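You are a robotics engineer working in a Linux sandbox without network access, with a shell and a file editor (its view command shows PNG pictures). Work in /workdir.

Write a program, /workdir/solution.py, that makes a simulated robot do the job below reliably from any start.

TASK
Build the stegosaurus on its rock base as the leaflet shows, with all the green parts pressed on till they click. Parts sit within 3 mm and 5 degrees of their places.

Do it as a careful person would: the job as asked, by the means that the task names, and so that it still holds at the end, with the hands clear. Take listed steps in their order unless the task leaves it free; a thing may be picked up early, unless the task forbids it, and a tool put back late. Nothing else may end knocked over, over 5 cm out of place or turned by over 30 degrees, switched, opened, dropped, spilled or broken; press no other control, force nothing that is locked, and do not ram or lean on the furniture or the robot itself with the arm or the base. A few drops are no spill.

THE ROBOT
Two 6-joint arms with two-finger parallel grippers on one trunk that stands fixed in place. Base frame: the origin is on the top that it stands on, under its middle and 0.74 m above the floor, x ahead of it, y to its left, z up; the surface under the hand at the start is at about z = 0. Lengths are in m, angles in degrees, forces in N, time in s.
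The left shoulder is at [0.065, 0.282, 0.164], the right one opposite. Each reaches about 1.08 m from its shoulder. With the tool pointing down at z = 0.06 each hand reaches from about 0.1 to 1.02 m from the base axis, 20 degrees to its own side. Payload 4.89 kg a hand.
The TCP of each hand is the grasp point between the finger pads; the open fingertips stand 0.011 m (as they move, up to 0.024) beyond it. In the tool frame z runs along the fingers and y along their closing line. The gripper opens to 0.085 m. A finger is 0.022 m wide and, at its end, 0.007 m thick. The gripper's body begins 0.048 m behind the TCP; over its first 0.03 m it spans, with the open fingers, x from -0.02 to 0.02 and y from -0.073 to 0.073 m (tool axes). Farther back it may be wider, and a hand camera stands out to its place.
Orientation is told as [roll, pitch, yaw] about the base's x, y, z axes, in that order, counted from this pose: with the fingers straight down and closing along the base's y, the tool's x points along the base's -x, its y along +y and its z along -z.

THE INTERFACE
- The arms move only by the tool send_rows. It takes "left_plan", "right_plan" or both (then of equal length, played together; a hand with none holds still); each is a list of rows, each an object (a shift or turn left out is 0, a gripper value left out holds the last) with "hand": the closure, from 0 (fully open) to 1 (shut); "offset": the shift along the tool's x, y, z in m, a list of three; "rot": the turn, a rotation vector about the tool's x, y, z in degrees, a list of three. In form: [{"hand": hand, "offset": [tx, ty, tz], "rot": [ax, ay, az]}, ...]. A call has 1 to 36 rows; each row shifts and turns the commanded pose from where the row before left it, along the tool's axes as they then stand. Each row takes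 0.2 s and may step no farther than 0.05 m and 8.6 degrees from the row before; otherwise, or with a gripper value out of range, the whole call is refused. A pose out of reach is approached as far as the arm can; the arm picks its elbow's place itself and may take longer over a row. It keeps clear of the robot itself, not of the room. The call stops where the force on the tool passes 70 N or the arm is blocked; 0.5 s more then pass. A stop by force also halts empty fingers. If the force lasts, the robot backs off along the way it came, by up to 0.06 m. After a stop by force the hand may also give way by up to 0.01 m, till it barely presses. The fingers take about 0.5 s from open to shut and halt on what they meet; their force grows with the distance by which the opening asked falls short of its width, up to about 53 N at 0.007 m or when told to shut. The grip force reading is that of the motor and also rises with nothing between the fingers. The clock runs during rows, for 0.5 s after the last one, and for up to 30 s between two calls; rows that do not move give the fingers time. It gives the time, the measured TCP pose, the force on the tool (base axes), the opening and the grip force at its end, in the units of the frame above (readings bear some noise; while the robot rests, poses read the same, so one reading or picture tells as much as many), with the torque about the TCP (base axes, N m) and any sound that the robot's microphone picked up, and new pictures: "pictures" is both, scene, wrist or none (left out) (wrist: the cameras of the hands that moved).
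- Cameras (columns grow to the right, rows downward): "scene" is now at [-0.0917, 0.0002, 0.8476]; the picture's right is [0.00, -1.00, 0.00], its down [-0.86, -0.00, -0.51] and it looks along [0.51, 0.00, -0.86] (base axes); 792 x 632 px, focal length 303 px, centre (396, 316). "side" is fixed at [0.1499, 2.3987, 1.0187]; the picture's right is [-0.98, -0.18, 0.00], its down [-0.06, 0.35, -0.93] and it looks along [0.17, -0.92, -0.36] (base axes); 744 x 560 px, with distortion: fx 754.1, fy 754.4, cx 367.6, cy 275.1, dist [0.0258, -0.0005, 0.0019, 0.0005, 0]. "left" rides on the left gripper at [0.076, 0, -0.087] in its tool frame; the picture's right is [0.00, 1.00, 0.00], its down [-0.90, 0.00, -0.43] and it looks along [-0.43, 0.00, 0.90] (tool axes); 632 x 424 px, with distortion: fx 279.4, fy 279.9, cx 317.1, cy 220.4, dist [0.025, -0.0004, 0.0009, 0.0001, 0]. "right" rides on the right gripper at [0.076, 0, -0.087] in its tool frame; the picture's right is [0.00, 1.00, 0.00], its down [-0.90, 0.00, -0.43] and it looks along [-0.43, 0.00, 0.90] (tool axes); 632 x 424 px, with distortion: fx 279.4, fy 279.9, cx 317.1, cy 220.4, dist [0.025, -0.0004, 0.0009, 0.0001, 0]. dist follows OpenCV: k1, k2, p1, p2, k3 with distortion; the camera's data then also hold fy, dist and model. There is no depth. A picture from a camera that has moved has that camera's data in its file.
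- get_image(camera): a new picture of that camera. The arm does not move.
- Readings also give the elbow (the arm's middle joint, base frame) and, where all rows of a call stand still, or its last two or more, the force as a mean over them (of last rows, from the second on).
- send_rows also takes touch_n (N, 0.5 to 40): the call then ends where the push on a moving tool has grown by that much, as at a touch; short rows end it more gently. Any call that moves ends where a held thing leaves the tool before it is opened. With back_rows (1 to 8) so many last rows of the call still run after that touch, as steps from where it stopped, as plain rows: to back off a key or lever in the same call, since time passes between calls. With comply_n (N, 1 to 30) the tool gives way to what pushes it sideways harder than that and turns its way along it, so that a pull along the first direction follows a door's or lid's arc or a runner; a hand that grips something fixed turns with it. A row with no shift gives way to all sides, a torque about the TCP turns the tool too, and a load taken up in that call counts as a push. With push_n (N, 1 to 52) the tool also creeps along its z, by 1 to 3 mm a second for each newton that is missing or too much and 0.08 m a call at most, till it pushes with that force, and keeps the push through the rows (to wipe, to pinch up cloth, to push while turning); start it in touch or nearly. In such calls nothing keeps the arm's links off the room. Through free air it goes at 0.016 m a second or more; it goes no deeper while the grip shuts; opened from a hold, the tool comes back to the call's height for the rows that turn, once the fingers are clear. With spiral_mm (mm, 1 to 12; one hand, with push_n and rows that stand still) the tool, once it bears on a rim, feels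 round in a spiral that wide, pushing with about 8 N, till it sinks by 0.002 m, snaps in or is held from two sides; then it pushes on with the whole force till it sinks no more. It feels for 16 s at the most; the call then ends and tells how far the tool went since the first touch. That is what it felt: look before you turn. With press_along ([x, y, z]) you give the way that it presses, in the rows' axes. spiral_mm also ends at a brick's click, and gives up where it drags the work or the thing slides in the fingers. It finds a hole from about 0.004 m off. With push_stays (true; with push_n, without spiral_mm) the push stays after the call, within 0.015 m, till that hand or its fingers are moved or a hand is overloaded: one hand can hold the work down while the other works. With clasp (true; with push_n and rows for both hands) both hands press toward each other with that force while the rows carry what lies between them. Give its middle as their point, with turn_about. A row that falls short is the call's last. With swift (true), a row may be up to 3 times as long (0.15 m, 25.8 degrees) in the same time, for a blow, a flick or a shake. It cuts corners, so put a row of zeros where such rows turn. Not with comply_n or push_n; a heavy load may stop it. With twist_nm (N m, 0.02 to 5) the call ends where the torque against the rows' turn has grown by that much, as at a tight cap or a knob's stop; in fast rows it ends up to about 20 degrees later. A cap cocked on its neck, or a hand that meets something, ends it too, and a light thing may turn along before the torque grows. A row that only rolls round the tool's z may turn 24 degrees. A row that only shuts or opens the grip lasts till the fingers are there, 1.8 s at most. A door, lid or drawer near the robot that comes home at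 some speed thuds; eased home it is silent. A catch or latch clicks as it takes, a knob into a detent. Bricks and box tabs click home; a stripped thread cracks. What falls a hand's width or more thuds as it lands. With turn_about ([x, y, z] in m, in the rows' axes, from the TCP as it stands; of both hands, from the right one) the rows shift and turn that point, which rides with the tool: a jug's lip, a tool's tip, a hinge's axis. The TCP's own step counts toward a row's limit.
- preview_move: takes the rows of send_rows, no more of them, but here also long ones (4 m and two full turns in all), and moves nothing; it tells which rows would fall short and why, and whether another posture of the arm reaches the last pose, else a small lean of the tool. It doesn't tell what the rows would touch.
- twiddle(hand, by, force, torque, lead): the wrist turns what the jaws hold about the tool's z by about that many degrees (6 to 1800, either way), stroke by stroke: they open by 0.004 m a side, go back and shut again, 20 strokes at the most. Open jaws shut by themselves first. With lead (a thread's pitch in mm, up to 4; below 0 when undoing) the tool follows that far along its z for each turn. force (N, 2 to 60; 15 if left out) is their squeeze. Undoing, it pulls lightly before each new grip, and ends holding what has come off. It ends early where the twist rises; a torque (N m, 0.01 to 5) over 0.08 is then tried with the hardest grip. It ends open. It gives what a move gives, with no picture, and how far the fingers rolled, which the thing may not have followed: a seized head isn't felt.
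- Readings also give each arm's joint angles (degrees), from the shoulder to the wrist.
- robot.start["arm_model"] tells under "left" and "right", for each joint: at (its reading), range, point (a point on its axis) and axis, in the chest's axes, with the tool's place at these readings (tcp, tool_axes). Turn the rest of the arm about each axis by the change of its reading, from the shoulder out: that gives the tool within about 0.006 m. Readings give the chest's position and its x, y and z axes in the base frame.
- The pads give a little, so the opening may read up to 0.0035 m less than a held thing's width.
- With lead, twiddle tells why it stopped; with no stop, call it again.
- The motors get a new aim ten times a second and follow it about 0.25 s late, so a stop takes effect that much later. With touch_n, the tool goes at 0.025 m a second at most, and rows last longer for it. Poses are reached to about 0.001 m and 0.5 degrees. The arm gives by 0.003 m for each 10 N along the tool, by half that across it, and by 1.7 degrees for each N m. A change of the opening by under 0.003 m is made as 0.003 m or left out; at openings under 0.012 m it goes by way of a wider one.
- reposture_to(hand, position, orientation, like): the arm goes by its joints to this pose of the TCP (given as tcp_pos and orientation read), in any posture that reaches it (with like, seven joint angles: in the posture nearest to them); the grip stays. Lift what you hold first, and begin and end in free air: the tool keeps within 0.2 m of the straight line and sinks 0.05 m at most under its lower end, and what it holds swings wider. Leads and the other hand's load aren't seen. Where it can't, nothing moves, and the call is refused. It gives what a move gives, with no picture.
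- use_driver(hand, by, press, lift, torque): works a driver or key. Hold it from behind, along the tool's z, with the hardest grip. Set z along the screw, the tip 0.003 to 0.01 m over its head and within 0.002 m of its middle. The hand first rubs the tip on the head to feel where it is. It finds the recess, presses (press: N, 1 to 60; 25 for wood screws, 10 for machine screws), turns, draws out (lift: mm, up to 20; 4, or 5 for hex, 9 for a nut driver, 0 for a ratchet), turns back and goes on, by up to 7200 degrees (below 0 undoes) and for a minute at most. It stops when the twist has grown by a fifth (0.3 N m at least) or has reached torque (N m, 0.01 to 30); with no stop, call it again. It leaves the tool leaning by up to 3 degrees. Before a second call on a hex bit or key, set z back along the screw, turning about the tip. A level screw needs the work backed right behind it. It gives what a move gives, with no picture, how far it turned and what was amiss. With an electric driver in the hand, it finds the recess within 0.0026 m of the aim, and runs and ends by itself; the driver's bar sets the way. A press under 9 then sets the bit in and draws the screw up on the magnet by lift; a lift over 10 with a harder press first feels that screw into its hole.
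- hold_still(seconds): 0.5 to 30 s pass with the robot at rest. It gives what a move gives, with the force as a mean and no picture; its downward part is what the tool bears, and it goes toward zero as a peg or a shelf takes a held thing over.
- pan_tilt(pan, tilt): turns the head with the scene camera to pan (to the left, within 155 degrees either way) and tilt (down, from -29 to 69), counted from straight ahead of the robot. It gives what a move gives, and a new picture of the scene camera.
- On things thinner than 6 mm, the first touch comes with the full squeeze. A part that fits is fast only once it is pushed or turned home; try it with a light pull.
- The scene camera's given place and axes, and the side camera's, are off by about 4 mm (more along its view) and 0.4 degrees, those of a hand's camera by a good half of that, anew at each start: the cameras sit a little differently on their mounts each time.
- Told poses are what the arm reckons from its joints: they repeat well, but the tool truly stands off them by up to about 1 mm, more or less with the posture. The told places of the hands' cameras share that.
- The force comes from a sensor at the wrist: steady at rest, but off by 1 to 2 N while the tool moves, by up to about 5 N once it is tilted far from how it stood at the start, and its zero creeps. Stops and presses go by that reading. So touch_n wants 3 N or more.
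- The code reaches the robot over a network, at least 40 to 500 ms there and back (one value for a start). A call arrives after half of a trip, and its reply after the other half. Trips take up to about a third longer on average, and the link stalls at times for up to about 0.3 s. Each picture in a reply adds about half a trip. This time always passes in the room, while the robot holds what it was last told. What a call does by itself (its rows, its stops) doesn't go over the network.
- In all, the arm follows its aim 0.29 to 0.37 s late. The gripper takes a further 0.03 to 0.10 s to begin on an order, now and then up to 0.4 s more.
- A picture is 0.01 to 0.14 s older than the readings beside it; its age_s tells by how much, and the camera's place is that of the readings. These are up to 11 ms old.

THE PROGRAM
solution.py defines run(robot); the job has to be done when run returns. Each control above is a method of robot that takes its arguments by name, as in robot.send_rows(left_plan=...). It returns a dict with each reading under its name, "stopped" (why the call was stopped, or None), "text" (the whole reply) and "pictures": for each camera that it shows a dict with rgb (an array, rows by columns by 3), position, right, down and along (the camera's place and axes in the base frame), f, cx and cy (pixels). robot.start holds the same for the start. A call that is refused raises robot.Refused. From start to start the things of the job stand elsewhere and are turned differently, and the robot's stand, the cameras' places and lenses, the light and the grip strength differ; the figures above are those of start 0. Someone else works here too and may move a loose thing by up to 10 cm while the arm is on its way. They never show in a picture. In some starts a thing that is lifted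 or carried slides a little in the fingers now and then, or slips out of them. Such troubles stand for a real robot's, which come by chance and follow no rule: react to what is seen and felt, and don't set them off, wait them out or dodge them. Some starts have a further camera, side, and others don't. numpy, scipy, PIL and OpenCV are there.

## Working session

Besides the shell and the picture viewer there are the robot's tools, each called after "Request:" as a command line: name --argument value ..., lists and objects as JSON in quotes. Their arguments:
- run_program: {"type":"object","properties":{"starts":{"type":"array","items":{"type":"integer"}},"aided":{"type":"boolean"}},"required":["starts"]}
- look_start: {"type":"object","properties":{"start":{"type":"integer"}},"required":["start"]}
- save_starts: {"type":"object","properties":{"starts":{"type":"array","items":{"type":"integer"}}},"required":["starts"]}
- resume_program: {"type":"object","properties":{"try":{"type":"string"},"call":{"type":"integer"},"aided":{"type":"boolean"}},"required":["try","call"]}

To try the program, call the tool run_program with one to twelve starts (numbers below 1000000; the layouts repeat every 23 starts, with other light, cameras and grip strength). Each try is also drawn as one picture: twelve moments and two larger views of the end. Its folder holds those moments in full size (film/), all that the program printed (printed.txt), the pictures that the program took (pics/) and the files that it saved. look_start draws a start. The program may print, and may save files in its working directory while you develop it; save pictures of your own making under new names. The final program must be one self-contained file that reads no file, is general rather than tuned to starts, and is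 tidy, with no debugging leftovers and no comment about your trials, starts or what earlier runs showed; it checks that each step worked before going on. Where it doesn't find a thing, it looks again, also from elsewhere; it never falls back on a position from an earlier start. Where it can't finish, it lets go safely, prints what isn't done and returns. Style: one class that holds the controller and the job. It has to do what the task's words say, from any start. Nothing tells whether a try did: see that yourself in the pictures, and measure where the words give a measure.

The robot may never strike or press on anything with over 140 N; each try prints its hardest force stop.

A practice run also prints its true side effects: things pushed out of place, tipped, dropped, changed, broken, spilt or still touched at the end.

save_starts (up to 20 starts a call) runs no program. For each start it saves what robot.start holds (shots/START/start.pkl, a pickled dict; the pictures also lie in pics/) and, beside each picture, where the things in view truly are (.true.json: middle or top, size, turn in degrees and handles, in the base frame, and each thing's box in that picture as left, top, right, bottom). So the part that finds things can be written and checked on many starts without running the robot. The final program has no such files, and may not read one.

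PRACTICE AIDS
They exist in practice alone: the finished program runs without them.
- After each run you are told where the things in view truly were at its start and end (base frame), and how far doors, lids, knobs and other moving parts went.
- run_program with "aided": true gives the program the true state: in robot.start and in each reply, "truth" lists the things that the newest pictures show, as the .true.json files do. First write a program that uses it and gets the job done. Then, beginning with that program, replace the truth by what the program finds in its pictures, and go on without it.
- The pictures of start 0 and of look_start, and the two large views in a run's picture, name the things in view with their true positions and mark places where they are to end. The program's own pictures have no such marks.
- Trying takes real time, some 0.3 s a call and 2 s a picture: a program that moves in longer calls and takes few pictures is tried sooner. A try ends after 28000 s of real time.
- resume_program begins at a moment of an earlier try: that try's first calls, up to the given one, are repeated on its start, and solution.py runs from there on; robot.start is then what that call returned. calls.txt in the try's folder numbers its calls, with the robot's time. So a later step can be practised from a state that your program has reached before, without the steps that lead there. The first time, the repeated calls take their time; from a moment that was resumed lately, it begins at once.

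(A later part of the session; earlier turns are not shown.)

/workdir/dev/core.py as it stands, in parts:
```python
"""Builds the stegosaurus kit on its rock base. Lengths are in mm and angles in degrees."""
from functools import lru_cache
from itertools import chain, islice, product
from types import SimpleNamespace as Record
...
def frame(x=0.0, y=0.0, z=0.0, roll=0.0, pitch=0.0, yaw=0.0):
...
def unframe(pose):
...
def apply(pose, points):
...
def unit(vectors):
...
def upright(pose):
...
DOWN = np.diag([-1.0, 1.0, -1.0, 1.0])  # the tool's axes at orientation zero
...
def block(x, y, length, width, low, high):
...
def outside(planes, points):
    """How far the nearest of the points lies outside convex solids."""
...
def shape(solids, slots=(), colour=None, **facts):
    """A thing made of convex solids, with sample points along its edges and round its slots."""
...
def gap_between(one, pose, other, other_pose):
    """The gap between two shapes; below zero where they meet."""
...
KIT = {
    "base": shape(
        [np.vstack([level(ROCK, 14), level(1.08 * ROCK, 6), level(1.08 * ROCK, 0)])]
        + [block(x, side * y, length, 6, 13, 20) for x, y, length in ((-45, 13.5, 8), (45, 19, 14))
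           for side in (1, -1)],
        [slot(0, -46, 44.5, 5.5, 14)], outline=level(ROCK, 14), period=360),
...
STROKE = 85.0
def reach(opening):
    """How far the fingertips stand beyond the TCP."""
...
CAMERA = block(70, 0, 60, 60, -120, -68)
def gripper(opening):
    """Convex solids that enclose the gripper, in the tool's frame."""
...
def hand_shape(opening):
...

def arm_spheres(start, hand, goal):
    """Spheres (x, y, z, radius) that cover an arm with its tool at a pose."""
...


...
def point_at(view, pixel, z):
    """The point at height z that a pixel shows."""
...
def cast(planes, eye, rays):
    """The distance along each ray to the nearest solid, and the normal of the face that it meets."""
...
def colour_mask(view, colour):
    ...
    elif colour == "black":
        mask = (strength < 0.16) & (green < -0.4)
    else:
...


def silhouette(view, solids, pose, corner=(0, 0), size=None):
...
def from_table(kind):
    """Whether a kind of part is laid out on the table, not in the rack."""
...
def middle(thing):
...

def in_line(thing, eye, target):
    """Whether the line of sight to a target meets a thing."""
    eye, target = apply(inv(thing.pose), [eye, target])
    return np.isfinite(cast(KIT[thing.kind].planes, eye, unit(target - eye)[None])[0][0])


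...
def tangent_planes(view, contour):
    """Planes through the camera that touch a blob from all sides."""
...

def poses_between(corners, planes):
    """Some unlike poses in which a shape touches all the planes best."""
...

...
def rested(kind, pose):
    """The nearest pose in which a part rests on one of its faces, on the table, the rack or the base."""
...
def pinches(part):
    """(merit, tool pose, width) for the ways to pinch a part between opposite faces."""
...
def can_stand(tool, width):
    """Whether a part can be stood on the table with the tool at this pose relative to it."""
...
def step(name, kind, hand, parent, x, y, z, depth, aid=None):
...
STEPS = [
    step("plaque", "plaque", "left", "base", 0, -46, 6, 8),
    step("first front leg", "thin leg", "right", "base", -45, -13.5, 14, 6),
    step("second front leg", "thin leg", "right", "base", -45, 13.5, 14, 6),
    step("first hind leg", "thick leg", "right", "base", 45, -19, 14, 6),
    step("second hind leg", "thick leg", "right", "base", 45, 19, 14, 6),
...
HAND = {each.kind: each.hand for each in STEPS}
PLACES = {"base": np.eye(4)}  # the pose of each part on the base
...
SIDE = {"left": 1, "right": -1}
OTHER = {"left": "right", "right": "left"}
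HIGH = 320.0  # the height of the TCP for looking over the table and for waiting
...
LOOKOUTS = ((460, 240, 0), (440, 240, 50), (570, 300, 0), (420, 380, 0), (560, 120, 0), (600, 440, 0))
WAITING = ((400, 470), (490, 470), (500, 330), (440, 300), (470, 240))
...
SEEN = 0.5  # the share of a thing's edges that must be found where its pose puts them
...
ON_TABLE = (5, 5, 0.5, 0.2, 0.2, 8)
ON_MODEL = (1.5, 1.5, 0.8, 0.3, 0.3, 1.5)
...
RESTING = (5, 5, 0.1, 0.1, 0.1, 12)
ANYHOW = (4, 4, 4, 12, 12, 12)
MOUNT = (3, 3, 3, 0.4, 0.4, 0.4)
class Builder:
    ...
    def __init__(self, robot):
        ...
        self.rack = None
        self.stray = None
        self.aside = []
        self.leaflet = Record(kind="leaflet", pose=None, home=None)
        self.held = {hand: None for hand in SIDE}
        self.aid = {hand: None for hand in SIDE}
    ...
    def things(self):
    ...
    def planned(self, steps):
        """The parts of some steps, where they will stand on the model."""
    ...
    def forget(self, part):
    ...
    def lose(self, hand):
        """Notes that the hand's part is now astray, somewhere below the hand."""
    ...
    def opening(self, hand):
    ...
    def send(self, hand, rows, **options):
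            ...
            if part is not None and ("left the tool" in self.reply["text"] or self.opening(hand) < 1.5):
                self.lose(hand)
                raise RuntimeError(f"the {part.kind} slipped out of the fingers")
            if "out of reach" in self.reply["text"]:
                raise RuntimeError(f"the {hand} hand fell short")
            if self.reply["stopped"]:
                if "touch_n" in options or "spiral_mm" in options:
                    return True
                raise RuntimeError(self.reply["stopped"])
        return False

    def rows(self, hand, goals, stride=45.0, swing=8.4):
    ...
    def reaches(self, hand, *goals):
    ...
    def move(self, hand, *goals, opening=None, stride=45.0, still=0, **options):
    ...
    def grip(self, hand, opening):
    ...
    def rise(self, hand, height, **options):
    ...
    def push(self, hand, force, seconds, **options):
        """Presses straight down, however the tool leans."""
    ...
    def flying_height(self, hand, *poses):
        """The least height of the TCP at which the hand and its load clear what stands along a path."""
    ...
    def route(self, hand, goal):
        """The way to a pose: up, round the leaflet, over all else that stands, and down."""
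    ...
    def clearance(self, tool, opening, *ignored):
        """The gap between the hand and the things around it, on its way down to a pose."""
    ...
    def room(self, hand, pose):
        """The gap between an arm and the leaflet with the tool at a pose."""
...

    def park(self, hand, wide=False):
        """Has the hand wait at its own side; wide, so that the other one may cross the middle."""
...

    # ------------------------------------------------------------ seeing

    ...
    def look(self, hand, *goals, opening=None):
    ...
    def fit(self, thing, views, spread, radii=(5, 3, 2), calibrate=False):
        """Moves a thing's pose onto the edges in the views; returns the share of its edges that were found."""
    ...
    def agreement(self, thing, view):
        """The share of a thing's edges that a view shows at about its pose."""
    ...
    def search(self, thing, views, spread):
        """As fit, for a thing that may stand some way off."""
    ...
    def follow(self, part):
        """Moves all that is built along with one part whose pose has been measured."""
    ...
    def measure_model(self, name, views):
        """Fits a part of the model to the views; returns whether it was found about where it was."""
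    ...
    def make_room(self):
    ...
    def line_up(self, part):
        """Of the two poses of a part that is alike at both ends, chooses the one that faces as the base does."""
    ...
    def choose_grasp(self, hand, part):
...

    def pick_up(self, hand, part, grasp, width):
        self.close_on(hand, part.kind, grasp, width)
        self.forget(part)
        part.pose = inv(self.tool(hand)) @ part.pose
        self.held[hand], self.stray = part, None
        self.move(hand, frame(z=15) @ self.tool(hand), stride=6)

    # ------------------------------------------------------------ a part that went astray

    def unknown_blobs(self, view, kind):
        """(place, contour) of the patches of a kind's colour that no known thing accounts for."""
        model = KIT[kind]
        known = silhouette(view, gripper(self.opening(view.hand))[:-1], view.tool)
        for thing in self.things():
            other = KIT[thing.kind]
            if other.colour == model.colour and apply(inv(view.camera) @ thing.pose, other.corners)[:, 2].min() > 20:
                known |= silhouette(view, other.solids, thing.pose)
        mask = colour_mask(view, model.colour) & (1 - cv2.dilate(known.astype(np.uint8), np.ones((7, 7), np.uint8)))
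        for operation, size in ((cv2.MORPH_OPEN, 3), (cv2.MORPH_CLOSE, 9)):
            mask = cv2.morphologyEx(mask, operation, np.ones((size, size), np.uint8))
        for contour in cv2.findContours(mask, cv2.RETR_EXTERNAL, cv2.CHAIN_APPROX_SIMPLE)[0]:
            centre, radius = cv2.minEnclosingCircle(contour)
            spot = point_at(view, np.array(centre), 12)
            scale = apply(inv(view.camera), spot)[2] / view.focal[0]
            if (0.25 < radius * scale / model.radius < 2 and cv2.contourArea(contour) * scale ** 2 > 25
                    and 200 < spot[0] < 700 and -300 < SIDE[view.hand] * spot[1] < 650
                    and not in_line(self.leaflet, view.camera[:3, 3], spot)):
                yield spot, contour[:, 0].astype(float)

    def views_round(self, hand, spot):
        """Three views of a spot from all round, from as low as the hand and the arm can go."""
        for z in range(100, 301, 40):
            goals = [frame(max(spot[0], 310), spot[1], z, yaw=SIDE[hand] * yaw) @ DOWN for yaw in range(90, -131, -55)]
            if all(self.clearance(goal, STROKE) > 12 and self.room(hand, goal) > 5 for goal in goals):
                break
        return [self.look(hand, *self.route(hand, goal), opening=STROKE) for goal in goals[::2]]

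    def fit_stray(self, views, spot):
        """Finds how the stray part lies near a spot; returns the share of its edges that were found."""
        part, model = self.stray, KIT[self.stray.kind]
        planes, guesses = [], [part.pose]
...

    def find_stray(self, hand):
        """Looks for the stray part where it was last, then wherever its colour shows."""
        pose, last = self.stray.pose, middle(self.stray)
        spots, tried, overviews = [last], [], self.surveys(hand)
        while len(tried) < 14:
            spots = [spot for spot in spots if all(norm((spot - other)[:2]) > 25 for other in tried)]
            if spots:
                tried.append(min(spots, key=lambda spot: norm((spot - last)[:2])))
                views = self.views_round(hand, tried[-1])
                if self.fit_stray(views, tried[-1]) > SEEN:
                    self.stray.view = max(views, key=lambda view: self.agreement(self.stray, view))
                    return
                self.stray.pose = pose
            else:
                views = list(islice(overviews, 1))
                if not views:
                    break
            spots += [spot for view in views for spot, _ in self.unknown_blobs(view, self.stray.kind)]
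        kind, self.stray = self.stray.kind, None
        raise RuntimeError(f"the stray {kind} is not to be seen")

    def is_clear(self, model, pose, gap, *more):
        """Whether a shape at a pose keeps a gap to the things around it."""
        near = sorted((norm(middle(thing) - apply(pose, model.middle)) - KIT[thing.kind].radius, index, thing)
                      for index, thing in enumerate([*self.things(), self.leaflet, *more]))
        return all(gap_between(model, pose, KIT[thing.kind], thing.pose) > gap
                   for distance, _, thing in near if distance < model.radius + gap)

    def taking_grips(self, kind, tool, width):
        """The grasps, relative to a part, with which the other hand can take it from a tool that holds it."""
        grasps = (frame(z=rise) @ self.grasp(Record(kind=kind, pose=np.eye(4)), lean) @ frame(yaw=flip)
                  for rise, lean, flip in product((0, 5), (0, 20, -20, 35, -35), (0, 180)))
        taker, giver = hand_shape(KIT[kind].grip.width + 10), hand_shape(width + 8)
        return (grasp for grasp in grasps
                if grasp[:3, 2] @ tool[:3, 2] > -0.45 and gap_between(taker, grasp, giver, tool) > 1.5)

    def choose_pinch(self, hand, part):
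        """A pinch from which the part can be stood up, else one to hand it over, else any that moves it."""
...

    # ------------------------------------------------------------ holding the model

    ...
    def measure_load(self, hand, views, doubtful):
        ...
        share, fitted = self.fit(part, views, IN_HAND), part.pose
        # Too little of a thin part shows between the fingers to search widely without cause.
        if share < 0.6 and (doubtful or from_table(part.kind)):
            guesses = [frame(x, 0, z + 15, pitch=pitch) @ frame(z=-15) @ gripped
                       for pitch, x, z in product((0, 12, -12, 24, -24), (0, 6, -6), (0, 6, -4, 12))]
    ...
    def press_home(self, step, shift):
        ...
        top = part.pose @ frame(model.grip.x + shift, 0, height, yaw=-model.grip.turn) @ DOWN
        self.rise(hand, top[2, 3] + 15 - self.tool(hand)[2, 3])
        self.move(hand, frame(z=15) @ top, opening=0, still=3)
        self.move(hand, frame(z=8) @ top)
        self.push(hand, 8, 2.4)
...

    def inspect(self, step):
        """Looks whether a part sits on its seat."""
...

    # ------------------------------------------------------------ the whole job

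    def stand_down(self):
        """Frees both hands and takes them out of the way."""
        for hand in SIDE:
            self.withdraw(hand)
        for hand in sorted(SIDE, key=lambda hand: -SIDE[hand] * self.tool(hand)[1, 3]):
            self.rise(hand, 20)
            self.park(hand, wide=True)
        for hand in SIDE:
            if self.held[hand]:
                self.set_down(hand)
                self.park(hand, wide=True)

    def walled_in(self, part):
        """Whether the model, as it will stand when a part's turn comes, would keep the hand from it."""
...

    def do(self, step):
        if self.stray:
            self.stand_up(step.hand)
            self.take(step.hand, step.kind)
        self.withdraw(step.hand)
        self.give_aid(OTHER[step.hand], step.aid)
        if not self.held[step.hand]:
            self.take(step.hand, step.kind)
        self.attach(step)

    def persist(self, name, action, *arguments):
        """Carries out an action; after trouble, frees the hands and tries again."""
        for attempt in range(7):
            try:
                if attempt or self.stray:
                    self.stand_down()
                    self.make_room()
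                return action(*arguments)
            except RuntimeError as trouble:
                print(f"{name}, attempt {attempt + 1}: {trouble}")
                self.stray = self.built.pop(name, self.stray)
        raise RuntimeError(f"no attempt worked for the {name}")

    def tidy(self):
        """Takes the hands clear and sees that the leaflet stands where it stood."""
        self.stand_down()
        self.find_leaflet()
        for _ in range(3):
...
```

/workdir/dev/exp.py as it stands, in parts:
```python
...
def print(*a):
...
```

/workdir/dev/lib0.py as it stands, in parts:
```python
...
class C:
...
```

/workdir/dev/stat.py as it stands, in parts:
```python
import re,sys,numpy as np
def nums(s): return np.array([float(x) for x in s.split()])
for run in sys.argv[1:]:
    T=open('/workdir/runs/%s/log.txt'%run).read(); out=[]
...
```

View /tmp/m.png

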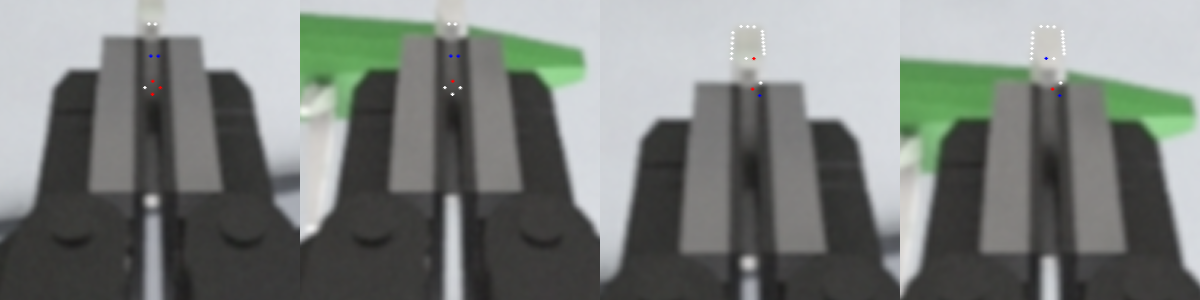

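```bash
cd /workdir; cat > /tmp/edit1.py <<'E'
p='/workdir/dev/core.py'; s=open(p).read()
def rep(a,b,n=1):
    global s
    assert s.count(a)==n,(s.count(a),a)
    s=s.replace(a,b)
def between(a,b,new):
    global s
    i=s.index(a); j=s.index(b,i); s=s[:i]+new+s[j:]

rep("mask = (strength < 0.16) & (green < -0.4)","mask = (strength < 0.16) & (green < -0.8)")
rep('''    eye, target = apply(inv(thing.pose), [eye, target])
    return np.isfinite(cast(KIT[thing.kind].planes, eye, unit(target - eye)[None])[0][0])
''','''    return np.isfinite(range_to(thing, eye, target))
''')
rep('''def in_line(thing, eye, target):
''','''def range_to(thing, eye, target):
    """How far from the eye the line of sight to a target meets a thing."""
    eye, target = apply(inv(thing.pose), [eye, target])
    return cast(KIT[thing.kind].planes, eye, unit(target - eye)[None])[0][0]


def in_line(thing, eye, target):
''')
rep('''        self.stray = None
        self.aside = []
''','''        self.stray = None
        self.tried = []
        self.aside = []
''')
rep('''                self.lose(hand)
                raise RuntimeError(f"the {part.kind} slipped out of the fingers")
''','''                self.lose(hand)
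                self.grip(hand, part.width + 9)
                raise RuntimeError(f"the {part.kind} slipped out of the fingers")
''')
rep('''            if self.reply["stopped"]:
                if "touch_n" in options or "spiral_mm" in options:
                    return True
                raise RuntimeError(self.reply["stopped"])
        return False
''','''            reason = self.reply["stopped"]
            if reason and ("touch_n" in options or "spiral_mm" in options):
                return True
            if reason:
                if "blocked" in reason:
                    self.back_off(hand, rows[:first + int(re.search(r"\\d+", reason)[0])])
                raise RuntimeError(reason)
        return False

    def back_off(self, hand, played):
        """Takes back the last of the rows that were played."""
        rows = [{key: [-value for value in row[key]] for key in row if key != "hand"} for row in played[:-3:-1]]
        self.reply = self.robot.send_rows(**{hand + "_plan": rows})
''')
rep('''from functools import lru_cache
''','''import re
from functools import lru_cache
''')
between('''    def park(self, hand, wide=False):''','''    # ------------------------------------------------------------ seeing''','''    def can_go(self, hand, goal, *then):
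        """Whether the hand can go to a pose, and on to some more, with its arm clear of the leaflet."""
        path = self.route(hand, goal) + list(then)
        return all(self.room(hand, pose) > 3 for pose in path[1:]) and self.reaches(hand, *path)

    def park(self, hand, wide=False):
        """Has the hand wait at its own side; wide, so that the other one may cross the middle."""
        if self.held[hand]:
            goal = frame(z=25) @ self.free_place(hand, 180 + SIDE[hand] * self.built["base"].pose[1, 3])
        else:
            spots = [frame(x, SIDE[hand] * y, HIGH) @ DOWN for x, y in WAITING if wide or y < 400]
            goal = max(spots, key=lambda spot: min(self.room(hand, spot), 20))
        if norm((goal - self.tool(hand))[:3, 3]) > 10:
            self.move(hand, *self.route(hand, goal))

''')
between('''    def pick_up(self, hand, part, grasp, width):''','''    def fit_stray(self''','''    def pick_up(self, hand, part, grasp, width):
        self.close_on(hand, part.kind, grasp, width)
        self.forget(part)
        pose, part.pose, part.width = part.pose, inv(self.tool(hand)) @ part.pose, self.opening(hand)
        self.held[hand], self.stray = part, None
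        if not from_table(part.kind) and 0.85 < pose[2, 2] < 0.999:  # its tab may be wedged in a slot
            self.move(hand, upright(pose) @ inv(part.pose), stride=3)
        self.move(hand, frame(z=15) @ self.tool(hand), stride=6)

    # ------------------------------------------------------------ a part that went astray

    def unknown_blobs(self, view, kind):
        """(place, contour) of the patches of a kind's colour that no known thing accounts for."""
        model, eye = KIT[kind], view.camera[:3, 3]
        known = silhouette(view, gripper(self.opening(view.hand))[:-1], view.tool)
        for thing in self.things():
            other = KIT[thing.kind]
            if other.colour == model.colour and apply(inv(view.camera) @ thing.pose, other.corners)[:, 2].min() > 20:
                known |= silhouette(view, other.solids, thing.pose)
        mask = colour_mask(view, model.colour) & (1 - cv2.dilate(known.astype(np.uint8), np.ones((7, 7), np.uint8)))
        for operation, size in ((cv2.MORPH_OPEN, 3), (cv2.MORPH_CLOSE, 9)):
            mask = cv2.morphologyEx(mask, operation, np.ones((size, size), np.uint8))
        for contour in cv2.findContours(mask, cv2.RETR_EXTERNAL, cv2.CHAIN_APPROX_SIMPLE)[0]:
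            centre, radius = cv2.minEnclosingCircle(contour)
            spot = point_at(view, np.array(centre), 10)
            distance = min(norm(spot - eye), *(range_to(thing, eye, spot) - 5 for thing in self.built.values()))
            spot = eye + distance * unit(spot - eye)
            scale = apply(inv(view.camera), spot)[2] / view.focal[0]
            if (0.25 < radius * scale / model.radius < 2 and cv2.contourArea(contour) * scale ** 2 > 25
                    and 200 < spot[0] < 700 and abs(spot[1]) < 650 and not in_line(self.leaflet, eye, spot)):
                yield spot, contour[:, 0].astype(float)

    def hand_for(self, spot, hand):
        """The hand that works best at a spot: the given one, if its arm has room there."""
        tool = frame(max(spot[0], 380), spot[1], 30) @ DOWN
        return max(hand, OTHER[hand], key=lambda each: min(self.room(each, tool), 15, 215 + SIDE[each] * spot[1]))

    def overviews(self, first):
        """Views over the table from both hands in turn."""
        surveys = {hand: self.surveys(hand) for hand in (first, OTHER[first])}
        for _, hand in product(LOOKOUTS, surveys):
            self.park(OTHER[hand], wide=True)
            yield from islice(surveys[hand], 1)

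    def views_round(self, hand, spot):
        """Three views of a spot from all round, from as low as the hand and the arm can go; or none."""
        self.park(OTHER[hand], wide=True)
        x, y = np.clip(spot[:2], (310, -480), (650, 480))
        for z in range(100, 301, 40):
            goals = [frame(x, y, z, yaw=SIDE[hand] * yaw) @ DOWN for yaw in range(90, -131, -55)]
            if all(self.clearance(goal, STROKE) > 12 for goal in goals) and self.can_go(hand, *goals):
                return [self.look(hand, *self.route(hand, goal), opening=STROKE) for goal in goals[::2]]
        return []

    def refresh(self, views):
        """Follows the model, the rack and the standing parts where the views show that they have moved."""
        self.measure_model("base", views)
        before = self.rack.pose
        if self.search(self.rack, views, ON_TABLE) < 0.45:
            self.rack.pose = before
        for part in self.loose:
            if not from_table(part.kind):
                part.pose = self.rack.pose @ inv(before) @ part.pose

''')
between('''    def find_stray(self, hand):''','''    def is_clear(self''','''    def find_stray(self, hand):
        """Looks for the stray part where it was last, then wherever its colour shows."""
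        part, last = self.stray, middle(self.stray)
        spots, tried, overviews = [last], [], self.overviews(self.hand_for(last, hand))
        best = Record(share=0.0, pose=part.pose)
        while len(tried) < 12 and best.share < SEEN:
            spots = [spot for spot in spots if all(norm((spot - other)[:2]) > 25 for other in tried)]
            if spots:
                tried.append(min(spots, key=lambda spot: norm((spot - last)[:2])))
                views = self.views_round(self.hand_for(tried[-1], hand), tried[-1])
                if views:
                    self.refresh(views)
                    share = self.fit_stray(views, tried[-1])
                    if share > best.share:
                        best = Record(share=share, pose=part.pose, views=views)
                    part.pose = best.pose
            else:
                views = list(islice(overviews, 1))
                if not views:
                    break
            spots += [spot for view in views for spot, _ in self.unknown_blobs(view, part.kind)]
        if best.share < 0.4:
            self.stray = None
            raise RuntimeError(f"the stray {part.kind} is not to be seen")
        part.view = max(best.views, key=lambda view: self.agreement(part, view))

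''')
between('''    def choose_pinch(self, hand, part):''','''    # ------------------------------------------------------------ holding the model''','''    def untried(self, tool, distance):
        """Whether the hand has not yet pinched or set down the stray part at about this pose."""
        return all(norm((tool - other)[:3, 2:] @ (30, 1)) > distance for other in self.tried)

    def choose_pinch(self, hand, part):
        """A pinch from which the part can be stood up, else one to hand it over, else any that moves it."""
        self.park(OTHER[hand], wide=True)
        options = sorted(pinches(part), key=lambda option: -option[0])
        for suits in (can_stand, lambda *hold: next(self.taking_grips(part.kind, *hold), None) is not None, None):
            for _, tool, width in options:
                opened, model = tool @ frame(z=reach(width) - reach(width + 8)), hand_shape(width + 8)
                if (apply(opened, model.corners)[:, 2].min() > -0.5 and self.untried(tool, 5)
                        and (suits is None or suits(inv(part.pose) @ tool, width))
                        and self.is_clear(model, opened, 0, part)
                        and self.can_go(hand, tool @ frame(z=-50), tool)):
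                    return hand, tool, width
        return None

    def hand_over(self, giver, grasps):
        """Passes the held part to the other hand, the two tools leaning towards each other."""
        taker, part = OTHER[giver], self.held[giver]
        width, hold = KIT[part.kind].grip.width, inv(part.pose)
        spots = [spot for spot in self.free_spots(giver) if abs(spot[1]) < 200][:24:4]
        for z, (x, y), swivel, grasp in product((100, 160, 220), spots, (0, 30, -30), grasps):
            up, left = -unit(hold[:3, 2] + grasp[:3, 2]), SIDE[giver] * unit(grasp[:3, 2] - hold[:3, 2])
            axes = frame(*KIT[part.kind].middle)
            axes[:3, :3] = np.c_[np.cross(left, up), left, up]
            place = frame(x, y, z, yaw=swivel) @ inv(axes)
            goals = {giver: place @ hold, taker: place @ grasp}
            if (all(self.is_clear(WRIST, goal @ frame(z=back), 10) for goal in goals.values() for back in (0, -70))
                    and self.is_clear(KIT[part.kind], place, 10)
                    and all(self.can_go(hand, goal @ frame(z=-70), goal) for hand, goal in goals.items())):
                break
        else:
            raise RuntimeError(f"the hands cannot meet to pass the {part.kind}")
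        self.move(giver, *self.route(giver, goals[giver]))
        offered = Record(kind=part.kind, pose=self.tool(giver) @ part.pose)
        view = self.look(taker, *self.route(taker, offered.pose @ grasp @ frame(z=-70)), opening=width + 10)
        self.close_on(taker, part.kind, offered.pose @ grasp, width)
        part.pose, part.width = inv(self.tool(taker)) @ self.tool(giver) @ part.pose, self.opening(taker)
        self.held[giver], self.held[taker] = None, part
        self.grip(giver, self.opening(giver) + 8)
        self.move(giver, self.tool(giver) @ frame(z=-70), stride=12)
        self.park(giver, wide=True)

    def free_spots(self, hand):
        """Places on the table, first those that are roomy, far from its edge and handy for a hand's part."""
        spots = np.array(list(product(range(350, 591, 30), range(-420, 421, 30))))
        free = np.minimum(80, 0.6 * (650 - spots[:, 0]))
        for thing in [*self.things(), *self.planned(STEPS), self.leaflet]:
            sides = ConvexHull(apply(thing.pose, KIT[thing.kind].corners)[:, :2]).equations
            free = np.minimum(free, (spots @ sides[:, :2].T + sides[:, 2]).max(1))
        ends = self.tool(hand)[:2, 3], (450, SIDE[HAND[self.held[hand].kind]] * 150)
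        return spots[np.argsort(0.06 * sum(norm(spots - end, axis=1) for end in ends) - free)]

    def free_place(self, hand, outward=-np.inf):
        """The tool's pose for putting its part on the table, upright if the grip allows it."""
        part, width = self.held[hand], round(self.opening(hand))
        model, user = KIT[part.kind], HAND[part.kind]
        stance = np.eye(4) if can_stand(inv(part.pose), width) else DOWN @ part.pose
        stance = frame(*-apply(stance, model.middle)[:2], -apply(stance, model.corners)[:, 2].min()) @ stance
        for (x, y), yaw in product(self.free_spots(hand), (90, -90, 0, 180)):
            place = frame(x, y, yaw=yaw) @ stance
            goal = place @ inv(part.pose)
            if (SIDE[hand] * y > outward and self.untried(goal, 40) and self.hand_for((x, y), user) == user
                    and self.room(user, frame(x, y, 30) @ DOWN) > 5
                    and self.is_clear(model, place, 15) and self.is_clear(hand_shape(width + 10), goal, 10)
                    and self.can_go(hand, frame(z=25) @ goal, frame(z=-12) @ goal)):
                return goal
        self.tried = []
        raise RuntimeError(f"there is no free spot for the {part.kind}")

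    def set_down(self, hand):
        """Puts the held part on a free spot of the table; on another one if it meets something there."""
        for _ in range(3):
            goal = self.free_place(hand)
            self.tried.append(goal)
            self.move(hand, *self.route(hand, frame(z=25) @ goal))
            self.move(hand, frame(z=-12) @ goal, stride=3, touch_n=4)
            if (self.tool(hand) - goal)[2, 3] < 13:
                break
        self.push(hand, 1, 1.4)
        self.lose(hand)
        self.grip(hand, self.opening(hand) + 10)
        self.move(hand, self.tool(hand) @ frame(z=-45), stride=12)

    def ready_to_take(self, hand, part):
        """Whether a part stands upright where the hand has seen it and can take it."""
        if part.pose[2, 2] < 0.998 or part.view.hand != hand:
            return False
        part.pose = upright(part.pose)
        self.line_up(part)
        grasp = self.grasp(part, 0)
        return (self.is_clear(hand_shape(KIT[part.kind].grip.width + 9), grasp, 0.5)
                and self.choose_grasp(hand, part) is not None)

    def stand_up(self, hand):
        """Sees to it that the stray part stands upright where the hand can take it."""
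        for _ in range(5):
            self.find_stray(hand)
            part = self.stray
            if self.ready_to_take(hand, part):
                return
            choice = self.choose_pinch(part.view.hand, part) or self.choose_pinch(OTHER[part.view.hand], part)
            if choice is None:
                self.tried = []
                raise RuntimeError(f"the fingers cannot get at the {part.kind}")
            worker, tool, width = choice
            self.tried.append(tool)
            self.move(worker, *self.route(worker, tool @ frame(z=-50)), opening=width + 8)
            self.pick_up(worker, part, tool, width)
            hold = inv(part.pose)
            grasps = [] if can_stand(hold, width) else list(self.taking_grips(part.kind, hold, width))
            if grasps:
                self.hand_over(worker, grasps)
                worker = OTHER[worker]
            self.set_down(worker)
            self.park(worker, wide=True) if worker != hand else None
        raise RuntimeError(f"the {self.stray.kind} will not stand")

''')
rep("            self.park(worker, wide=True) if worker != hand else None\n","")
rep('''        # Too little of a thin part shows between the fingers to search widely without cause.
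        if share < 0.6 and (doubtful or from_table(part.kind)):
''','''        # Too little of a thin part shows between the fingers to search widely without cause.
        if share < 0.6 and (doubtful or from_table(part.kind) or self.opening(hand) < part.width - 0.55):
''')
rep('''        self.rise(hand, top[2, 3] + 15 - self.tool(hand)[2, 3])
        self.move(hand, frame(z=15) @ top, opening=0, still=3)
''','''        self.move(hand, *self.route(hand, frame(z=15) @ top))
        self.move(hand, opening=0, still=3)
''')
between('''    def inspect(self, step):''','''    # ------------------------------------------------------------ the whole job''','''    def inspect(self, step, height=3.0):
        """Looks whether a part sits on its seat, or no more than some height over it."""
        hand, part, parent = step.hand, self.built[step.name], self.built[step.parent]
        self.rise(hand, self.flying_height(hand, self.tool(hand), self.tool(hand)) - self.tool(hand)[2, 3])
        above = self.tool(hand)
        for side in (1, -1):
            view = self.look(hand, frame(*parent.pose[:3, 1] * side * 40) @ above)
            if self.measure_model(step.parent, [view]):
                share = self.fit(part, [view], ON_MODEL)
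                error = unframe(inv(parent.pose @ step.seat) @ part.pose)
                self.follow(parent)
                if share > 0.4 and norm(error[:3] / (3, 3, height)) < 1 and norm(error[3:]) < 5:
                    return True
        return False

    def note_built(self, step, part):
        self.built[step.name], part.place = part, PLACES[step.name]
        part.pose = upright(self.built[step.parent].pose @ step.seat)

    def attach(self, step):
        """Puts the held part into its seat and lets go of it."""
        hand, part = step.hand, self.held[step.hand]
        self.clicked = False
        for spiral in (3, 5):
            fitted = self.insert(hand, self.aim(step, spiral > 3), step.depth, spiral)
            self.push(hand, 1, 1.4)
            if fitted:
                self.held[hand] = None
                self.note_built(step, part)
                self.grip(hand, KIT[step.kind].grip.width + 9)
                return
            self.rise(hand, step.depth + 8)
        raise RuntimeError(f"the {step.name} does not go in")

    def secure(self, step):
        """Presses a part home if it has to click, and checks that it sits on its seat."""
        green = KIT[step.kind].colour == "green"
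        for shift in (0, 4, -4):
            if green and not self.clicked:
                self.press_home(step, shift)
            seated = self.inspect(step)
            if seated and (self.clicked or not green):
                return
        if not seated:
            raise RuntimeError(f"the {step.name} is not on its seat")
        self.silent.append(step.name)

    def stayed_in_seat(self, step):
        """Looks whether the stray part is in its seat after all, and if so notes it as built."""
        hand, part, last = step.hand, self.stray, self.stray.pose
        if norm((self.built[step.parent].pose @ step.seat - last)[:3, 3]) > 30:
            return False
        self.note_built(step, part)
        above = self.grasp(part, 0)
        above[2, 3] = self.flying_height(hand, above, above)
        self.move(hand, *self.route(hand, above), opening=KIT[part.kind].grip.width + 9)
        if self.inspect(step, 5.0 if KIT[part.kind].colour == "green" else 3.0):
            self.stray = None
            return True
        self.built.pop(step.name).pose = last
        return False

''')
between('''    def stand_down(self):''','''    def walled_in(self''','''    def stand_down(self):
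        """Frees both hands and takes them out of the way."""
        for hand in SIDE:
            self.withdraw(hand)
        for hand in sorted(SIDE, key=lambda hand: (bool(self.held[hand]), -SIDE[hand] * self.tool(hand)[1, 3])):
            self.rise(hand, 20)
            if self.held[hand]:
                self.set_down(hand)
            self.park(hand, wide=True)

''')
between('''    def do(self, step):''','''    def tidy(self''','''    def do(self, step):
        if self.stray and not self.stayed_in_seat(step):
            self.stand_up(step.hand)
            self.take(step.hand, step.kind)
        self.withdraw(step.hand)
        self.give_aid(OTHER[step.hand], step.aid)
        if step.name not in self.built:
            if not self.held[step.hand]:
                self.take(step.hand, step.kind)
            self.attach(step)
        self.secure(step)

    def persist(self, name, action, *arguments):
        """Carries out an action; after trouble, frees the hands and tries again."""
        self.tried = []
        for attempt in range(12):
            try:
                if attempt or self.stray:
                    self.stand_down()
                    self.make_room()
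                return action(*arguments)
            except RuntimeError as trouble:
                print(f"{name}, attempt {attempt + 1}: {trouble}")
                self.stray = self.built.pop(name, self.stray)
        raise RuntimeError(f"no attempt worked for the {name}")

''')
rep('''def arm_spheres(start, hand, goal):''','''WRIST = shape(gripper(40) + [CAMERA, block(0, 0, 124, 124, -300, -140)])


def arm_spheres(start, hand, goal):''')
open(p,'w').write(s)
E
cp dev/core.py /tmp/core_before.py; python3 /tmp/edit1.py && python3 -c "
import sys; sys.path.insert(0,'dev'); import core" ; grep -n "view = self.look(taker" dev/core.py
```

```text
1360:        view = self.look(taker, *self.route(taker, offered.pose @ grasp @ frame(z=-70)), opening=width + 10)
```

```bash
cd /workdir; cat > /tmp/ed.py <<'E'
p='/workdir/dev/core.py'; s=open(p).read()
def rep(a,b,n=1):
    global s
    assert s.count(a)==n,(s.count(a),a)
    s=s.replace(a,b)
def between(a,b,new):
    global s
    i=s.index(a); j=s.index(b,i); s=s[:i]+new+s[j:]
def save(): open(p,'w').write(s)
E
cat > /tmp/edit2.py <<'E'
exec(open('/tmp/ed.py').read())
rep('''        self.close_on(taker, part.kind, offered.pose @ grasp, width)
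        part.pose, part.width = inv(self.tool(taker)) @ self.tool(giver) @ part.pose, self.opening(taker)
''','''        if self.fit(offered, [view], OFFERED) > 0.45:
            part.pose = inv(self.tool(giver)) @ offered.pose
        grasp = self.tool(giver) @ part.pose @ grasp
        self.move(taker, grasp @ frame(z=-50))
        self.close_on(taker, part.kind, grasp, width)
        part.pose, part.width = inv(self.tool(taker)) @ self.tool(giver) @ part.pose, self.opening(taker)
''')
rep('''ANYHOW = (4''','''OFFERED = (2, 2, 2, 4, 4, 4)
ANYHOW = (4''')
between('''    def taking_grips(self''','''    def untried''','''    def taking_grips(self, kind, tool, width):
        """The grasps, relative to a part, with which the other hand can take it from a tool that holds it."""
        grasps = [frame(z=rise) @ self.grasp(Record(kind=kind, pose=np.eye(4)), lean) @ frame(yaw=flip)
                  for rise, lean, flip in product((0, 5), (0, 20, -20, 35, -35), (0, 180))]
        taker, giver = hand_shape(KIT[kind].grip.width + 10), hand_shape(width + 8)
        return [grasp for grasp in grasps
                if grasp[:3, 2] @ tool[:3, 2] > -0.45 and gap_between(taker, grasp, giver, tool) > 3]

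''')
rep('''(can_stand, lambda *hold: next(self.taking_grips(part.kind, *hold), None) is not None, None)''','''(can_stand, lambda *hold: self.taking_grips(part.kind, *hold), None)''')
rep('''else list(self.taking_grips(part.kind, hold, width))''','''else self.taking_grips(part.kind, hold, width)''')
save()
E
python3 /tmp/edit2.py; cat > /tmp/t_f.py <<'E'
import sys; sys.path.insert(0,'/workdir/dev')
from off import *
b=state('032_start43/stand_81'); b.tried=[]
ims=[]
for ns,spot in (((83,85,87),(582.77,-118.55,83)),((89,91,93),(556.47,-116.45,12))):
    b=state('032_start43/stand_81'); b.tried=[]
    vs=[rv(b,'032_start43',n) for n in ns]
    b.refresh(vs)
    t=time.time(); r=b.fit_stray(vs,np.array(spot)); print(r,unframe(b.stray.pose),middle(b.stray),time.time()-t)
    print([[s.round() for s,_ in b.unknown_blobs(v,'plaque')] for v in vs])
    ims+=[draw(b,v,b.stray,300) for v in vs]
cv2.imwrite('/tmp/m.png',np.vstack([np.hstack(ims[:3]),np.hstack(ims[3:])]))
b=state('032_start41/stand_122'); b.tried=[]; rv(b,'032_start41',134); b.held['right']=b.stray
print(b.free_spots('right')[:12].tolist())
E
python3 /tmp/t_f.py
```

```text
0.5974376337147864 [ 577.43 -117.03    2.53   90.      0.   -116.25] [ 566.58 -111.67    2.53] 1.9406414031982422
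[[array([541., 119.,  10.]), array([619.,  90.,  10.]), array([ 556., -121.,   10.])], [array([ 544., -258.,   10.]), array([ 565., -107.,   10.])], [array([ 460., -334.,   10.]), array([ 389., -273.,   10.]), array([ 550., -259.,   10.]), array([ 571., -108.,   10.])]]
0.6711258943941131 [ 560.52 -103.96   14.86  123.9     0.26   63.74] [ 569.51 -108.43    8.11] 1.9099547863006592
[[array([515., 124.,  10.]), array([603., 125.,  10.]), array([610.,  85.,  10.]), array([ 569., -112.,   10.])], [array([ 537., -260.,   10.]), array([ 564., -107.,   10.])], [array([ 435., -332.,   10.]), array([ 366., -274.,   10.]), array([ 543., -255.,   10.]), array([ 572., -107.,   10.])]]
[[380, -150], [380, -120], [560, 60], [410, -150], [380, -90], [560, 30], [350, -90], [350, -60], [350, -120], [350, -30], [350, -150], [350, 0]]
```

View /tmp/m.png

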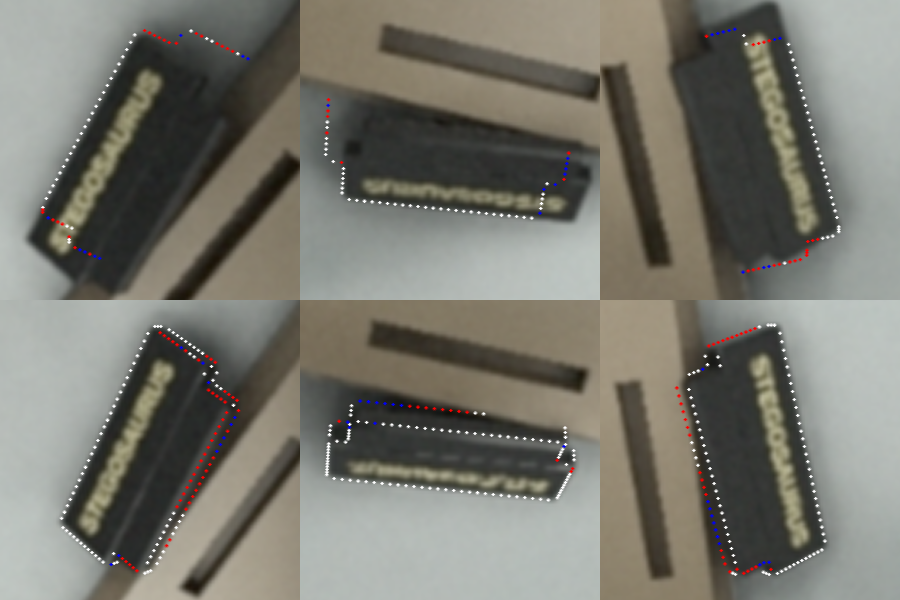

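```bash
cd /workdir; cat > /tmp/edit3.py <<'E'
exec(open('/tmp/ed.py').read())
between('''    def fit_stray(self''','''    def find_stray(self''','''    def is_possible(self, part):
        """Whether a part, but for its tab or socket, is out of the table and of the things around it."""
        model = KIT[part.kind]
        body = apply(part.pose, model.points[model.points[:, 2] > 10.5])
        return apply(part.pose, model.corners)[:, 2].min() > -3.5 and all(
            outside(KIT[thing.kind].planes, apply(inv(thing.pose), body)) > -3
            for thing in (self.rack, *self.built.values()))

    def fit_stray(self, views, spot):
        """Finds how the stray part lies near a spot; returns the share of its edges that were found."""
        part, model = self.stray, KIT[self.stray.kind]
        sightings, guesses = [], [part.pose]
        for view in views:
            blobs = [(norm((place - spot)[:2]), contour) for place, contour in self.unknown_blobs(view, part.kind)]
            distance, contour = min(blobs, key=lambda blob: blob[0], default=(np.inf, None))
            if distance < 45:
                sightings.append((view, contour))
        if len(sightings) > 1:
            planes = np.vstack([tangent_planes(*sighting) for sighting in sightings])
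            guesses += poses_between(model.corners, planes)
            if not from_table(part.kind):
                guesses += poses_between(model.corners[model.corners[:, 2] > 8], planes)
        best = Record(merit=0.0, share=0.0, pose=part.pose)
        for spread, bonus in ((ANYHOW, 0.0), (RESTING, 0.06)):
            for part.pose in guesses:
                share = self.fit(part, views, spread, (6, 4, 2))
                merit = share + bonus + 0.5 * np.mean([covered(part, *sighting) for sighting in sightings] or 0)
                if merit > best.merit and self.is_possible(part):
                    best = Record(merit=merit, share=share, pose=part.pose)
            guesses = [rested(part.kind, pose) for pose in [best.pose] + guesses]
        part.pose = best.pose
        return best.share

''')
rep('''def poses_between(corners, planes):''','''def covered(part, view, contour):
    """The share of a blob that a part's silhouette covers."""
    blob = cv2.fillPoly(np.zeros(view.image.shape[:2], np.uint8), [contour.astype(np.int32)], 1) > 0
    return silhouette(view, KIT[part.kind].solids, part.pose)[blob].mean()


def poses_between(corners, planes):''')
save()
E
python3 /tmp/edit3.py; python3 /tmp/t_f.py | grep -v array
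cat > /tmp/t_all.py <<'E'
import sys; sys.path.insert(0,'/workdir/dev')
from off import *
import glob,re,os
for f in sorted(glob.glob('/workdir/runs/032_start*/log.txt')+glob.glob('/workdir/runs/028_start19/log.txt')):
    run=f.split('/')[-2]; st=None; seen=set()
    for l in open(f):
        m=re.match(r'\[(\d+) \d+\]\s+STANDUP',l)
        if m: st='stand_'+m[1]
        m=re.match(r'\[(\d+) \d+\]\s+STRAY (.*?) \[(.*?)\] ([\d.]+) \[(.*?)\]',l)
        if m:
            n=int(m[1]); spot=np.array(m[3].split(),float); old=np.array(m[5].split(),float)
            key=(m[2],tuple((spot[:2]/20).round()))
            if key in seen: continue
            seen.add(key)
            ns=sorted(int(os.path.basename(g)[1:4]) for g in glob.glob('/workdir/runs/%s/v*.pkl'%run)); ns=[k for k in ns if k<=n][-3:]
            b=state(run+'/'+st); b.tried=[]; vs=[rv(b,run,k) for k in ns]; t=time.time(); b.refresh(vs); r=b.fit_stray(vs,spot)
            d=norm(middle(b.stray)-apply(frame(*old),KIT[m[2]].middle))
            print(run,n,m[2],'old',m[4],'new %.2f'%r,'moved %.1f'%d,unframe(b.stray.pose).round(0),'%.1fs'%(time.time()-t))
E
python3 /tmp/t_all.py
```

```text
0.6151917485002604 [ 576.65 -116.28    1.7   -51.54   -0.13   63.86] [ 568.14 -112.12    9.23] 1.9954285621643066
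0.6711258943941131 [ 560.52 -103.96   14.86  123.9     0.26   63.74] [ 569.51 -108.43    8.11] 2.0504050254821777
[[380, -150], [380, -120], [560, 60], [410, -150], [380, -90], [560, 30], [350, -90], [350, -60], [350, -120], [350, -30], [350, -150], [350, 0]]
028_start19 65 plaque old 0.76 new 0.76 moved 0.0 [508. -50.  16.  90.   0.  58.] 2.4s
028_start19 293 plaque old 0.85 new 0.85 moved 0.0 [380.  17.   2. -90.  -0.  -0.] 2.1s
032_start30 259 tail old 0.87 new 0.87 moved 0.0 [308. 190.  -0.   0.   0.  94.] 1.7s
032_start30 289 tail old 0.83 new 0.83 moved 0.0 [ 507.  278.   36. -130.   11. -179.] 1.9s
032_start30 324 tail old 0.80 new 0.80 moved 0.0 [ 446.   53.   21. -126.    3.   89.] 2.0s
032_start30 376 tail old 0.89 new 0.89 moved 0.0 [411.  26.  -0.   0.   0.  90.] 2.0s
032_start30 561 yellow plate old 0.00 new 0.00 moved 0.3 [527. 305.   0.  -0.  -0. 116.] 0.1s
032_start30 567 yellow plate old 0.92 new 0.93 moved 0.0 [519. 249.   7.   9.  12. -65.] 2.0s
032_start30 586 yellow plate old 0.71 new 0.71 moved 0.0 [434. 128.  24.  93.   1. 168.] 2.8s
032_start33 180 belly old 0.08 new 0.09 moved 1.2 [ 523. -223.   14.   -0.   -0.   86.] 0.5s
032_start33 186 belly old 0.78 new 0.78 moved 0.0 [ 521. -315.   -0.   -0.    0.  116.] 4.2s
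032_start34 181 back old 0.13 new 0.13 moved 0.2 [ 476. -152.   14.    0.   -0.   85.] 0.4s
032_start34 187 back old 0.81 new 0.81 moved 0.0 [ 459. -224.   -0.   -0.   -0.   58.] 2.3s
032_start34 360 red plate old 0.07 new 0.07 moved 0.0 [521. 238.  14.   0.   0.  85.] 0.2s
032_start34 366 red plate old 0.88 new 0.91 moved 0.1 [597. 313.   1.  90.  -1.   9.] 2.2s
032_start34 378 red plate old 0.87 new 0.88 moved 0.0 [ 597.  313.    1.  -89.   -0. -171.] 2.1s
032_start34 413 red plate old 0.89 new 0.89 moved 0.0 [378. 120.  -0.   0.   0.  91.] 2.2s
032_start37 247 orange plate old 0.88 new 0.90 moved 0.0 [512. 141.   6.  -0.  -1. -96.] 2.3s
032_start37 328 orange plate old 0.90 new 0.91 moved 0.0 [350. -30.   1.  -0.  -0. -90.] 1.9s
032_start40 227 orange plate old 0.90 new 0.92 moved 0.1 [465. 138.   5.  -0.  -0. -89.] 1.9s
032_start40 308 orange plate old 0.93 new 0.93 moved 0.0 [620.  90.   0.  -0.   0.  90.] 1.9s
032_start41 128 thick leg old 0.12 new 0.12 moved 0.0 [480.   4.  14.  -0.   0. 104.] 0.3s
032_start41 134 thick leg old 0.87 new 0.87 moved 0.0 [626.  28.  10.  90.   0. -72.] 2.6s
032_start41 153 thick leg old 0.81 new 0.81 moved 0.0 [620. -30.  -0.  -0.  -0. 180.] 2.5s
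032_start41 177 thick leg old 0.86 new 0.86 moved 0.0 [572. -10.  13.  -0. -82. 153.] 2.8s
032_start41 196 thick leg old 0.87 new 0.87 moved 0.0 [620.  -9.  13.   0.  82. -90.] 2.6s
032_start41 235 thick leg old 0.01 new 0.01 moved 0.0 [631. -16.  27.   0. -82.  65.] 0.3s
032_start41 286 thick leg old 0.03 new 0.03 moved 0.2 [475. -44.   0.   0.   0. 109.] 0.4s
032_start42 183 back old 0.08 new 0.08 moved 0.3 [ 479. -174.   14.   -0.   -0.   75.] 0.4s
032_start42 189 back old 0.80 new 0.80 moved 0.0 [ 421. -257.    1.    0.   -0.   88.] 2.3s
032_start43 87 plaque old 0.27 new 0.62 moved 10.3 [ 577. -116.    2.  -52.   -0.   64.] 2.2s
032_start43 93 plaque old 0.36 new 0.67 moved 26.7 [ 561. -104.   15.  124.    0.   64.] 2.2s
032_start43 99 plaque old 0.27 new 0.15 moved 124.4 [ 581. -118.   14.   -0.   -0.   57.] 0.2s
032_start45 480 spike old 0.47 new 0.47 moved 0.0 [500. 395.   0.   0.   0. -71.] 2.0s
032_start45 486 spike old 0.51 new 0.50 moved 0.1 [511. 400.  12.  22.  -2. -67.] 2.3s
032_start45 506 spike old 0.74 new 0.73 moved 0.0 [591.  90.   0.   0.   0. 180.] 2.3s
032_start45 547 spike old 0.35 new 0.19 moved 18.6 [374. 132. 112. 165. -49.  72.] 2.6s
032_start45 553 spike old 0.40 new 0.40 moved 0.0 [401. 146.  93.  -3.   0. 104.] 2.4s
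032_start45 559 spike old 0.41 new 0.41 moved 0.0 [400. 145.  92.   1.   2. 107.] 2.4s
032_start45 565 spike old 0.21 new 0.21 moved 0.0 [400. 145.  94.  -1.  -1. 109.] 0.5s
032_start45 571 spike old 0.27 new 0.25 moved 50.9 [379. 175.  55.  53. -33.  56.] 2.2s
032_start45 577 spike old 0.23 new 0.23 moved 0.0 [400. 145.  94.  -3.  -1. 104.] 0.5s
032_start45 583 spike old 0.22 new 0.22 moved 0.0 [399. 146.  94.   3.  -0. 103.] 0.5s
032_start45 589 spike old 0.30 new 0.30 moved 0.0 [400. 147.  92.  -4.  -2. 110.] 0.5s
032_start45 595 spike old 0.48 new 0.48 moved 0.0 [398. 145.  91.  -1.   1. 109.] 0.5s
032_start45 601 spike old 0.27 new 0.27 moved 0.0 [398. 145.  94.   2.  -2. 110.] 0.4s
032_start45 607 spike old 0.31 new 0.31 moved 0.0 [399. 145.  93.   3.  -1. 107.] 0.5s
032_start45 613 spike old 0.22 new 0.22 moved 0.0 [400. 145.  95.  -1.  -0. 110.] 0.5s
032_start45 619 spike old 0.30 new 0.30 moved 0.0 [399. 145.  94.  -0.  -1. 104.] 0.5s
032_start45 625 spike old 0.16 new 0.11 moved 82.1 [396. 143.  14.  -0.  -0. 104.] 0.5s
032_start45 663 spike old 0.03 new 0.03 moved 0.4 [599. 288.  -0.  -0.   0. -62.] 0.2s
032_start45 669 spike old 0.04 new 0.04 moved 0.0 [600. 290.   0.  -0.   0. -53.] 0.2s
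032_start45 675 spike old 0.30 new 0.00 moved 99.6 [597. 288.   0.   0.  -0. -60.] 0.2s
032_start45 681 spike old 0.35 new 0.30 moved 6.2 [673. 265.  18.  70.   0.  45.] 2.3s
032_start45 687 spike old 0.02 new 0.03 moved 3.9 [605. 287.   0.  -0.   0. -51.] 0.2s
032_start45 693 spike old 0.31 new 0.26 moved 8.7 [ 701.  170.   18.   70.    0. -143.] 2.1s
032_start45 699 spike old 0.05 new 0.06 moved 0.5 [598. 286.  -0.  -0.  -0. -55.] 0.2s
032_start45 705 spike old 0.04 new 0.04 moved 0.0 [590. 285.  -0.   0.   0. -58.] 0.3s
032_start45 711 spike old 0.02 new 0.03 moved 0.3 [600. 296.  -0.  -0.  -0. -67.] 0.2s
032_start45 717 spike old 0.04 new 0.04 moved 0.0 [602. 293.  -0.  -0.   0. -69.] 0.2s
032_start45 723 spike old 0.05 new 0.05 moved 0.0 [605. 294.   0.  -0.  -0. -74.] 0.2s
032_start45 729 spike old 0.03 new 0.03 moved 0.0 [599. 288.   0.   0.  -0. -56.] 0.3s
032_start45 735 spike old 0.05 new 0.05 moved 0.0 [597. 292.  -0.  -0.   0. -72.] 0.2s
032_start45 741 spike old 0.01 new 0.02 moved 5.3 [595. 287.  -0.   0.  -0. -55.] 0.2s
```

```bash
cd /workdir; cat > /tmp/t_f.py <<'E'
import sys; sys.path.insert(0,'/workdir/dev')
from off import *
ims=[];ms=[]
for st,ns,spot in (('stand_474',(482,484,486),(493.34,393.01,12)),('stand_541',(549,551,553),(426.03,125.82,12))):
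    b=state('032_start45/'+st); b.tried=[]
    vs=[rv(b,'032_start45',n) for n in ns]
    b.refresh(vs)
    t=time.time(); r=b.fit_stray(vs,np.array(spot)); print(r,unframe(b.stray.pose),middle(b.stray),time.time()-t)
    print([[s.round().tolist() for s,_ in b.unknown_blobs(v,'spike')] for v in vs])
    ims+=[draw(b,v,b.stray,300,1) for v in vs]
cv2.imwrite('/tmp/m.png',np.vstack([np.hstack(ims[:3]),np.hstack(ims[3:])]))
E
python3 /tmp/t_f.py
```

```text
0.4985238350079846 [511.02 399.57  11.52  22.46  -2.27 -66.96] [504.36 397.47  28.33] 2.1601076126098633
[[[496.0, 405.0, 10.0]], [[660.0, 254.0, 10.0], [521.0, 391.0, 10.0]], [[490.0, 385.0, 10.0]]]
0.39531540591595266 [400.99 146.13  92.88  -3.04   0.   104.04] [400.06 145.9  111.06] 2.017940044403076
[[[665.0, 274.0, 10.0], [395.0, 153.0, 93.0]], [[668.0, 159.0, 10.0], [496.0, -190.0, 10.0], [663.0, 307.0, 10.0], [401.0, 128.0, 10.0]], [[345.0, 117.0, 10.0]]]
```

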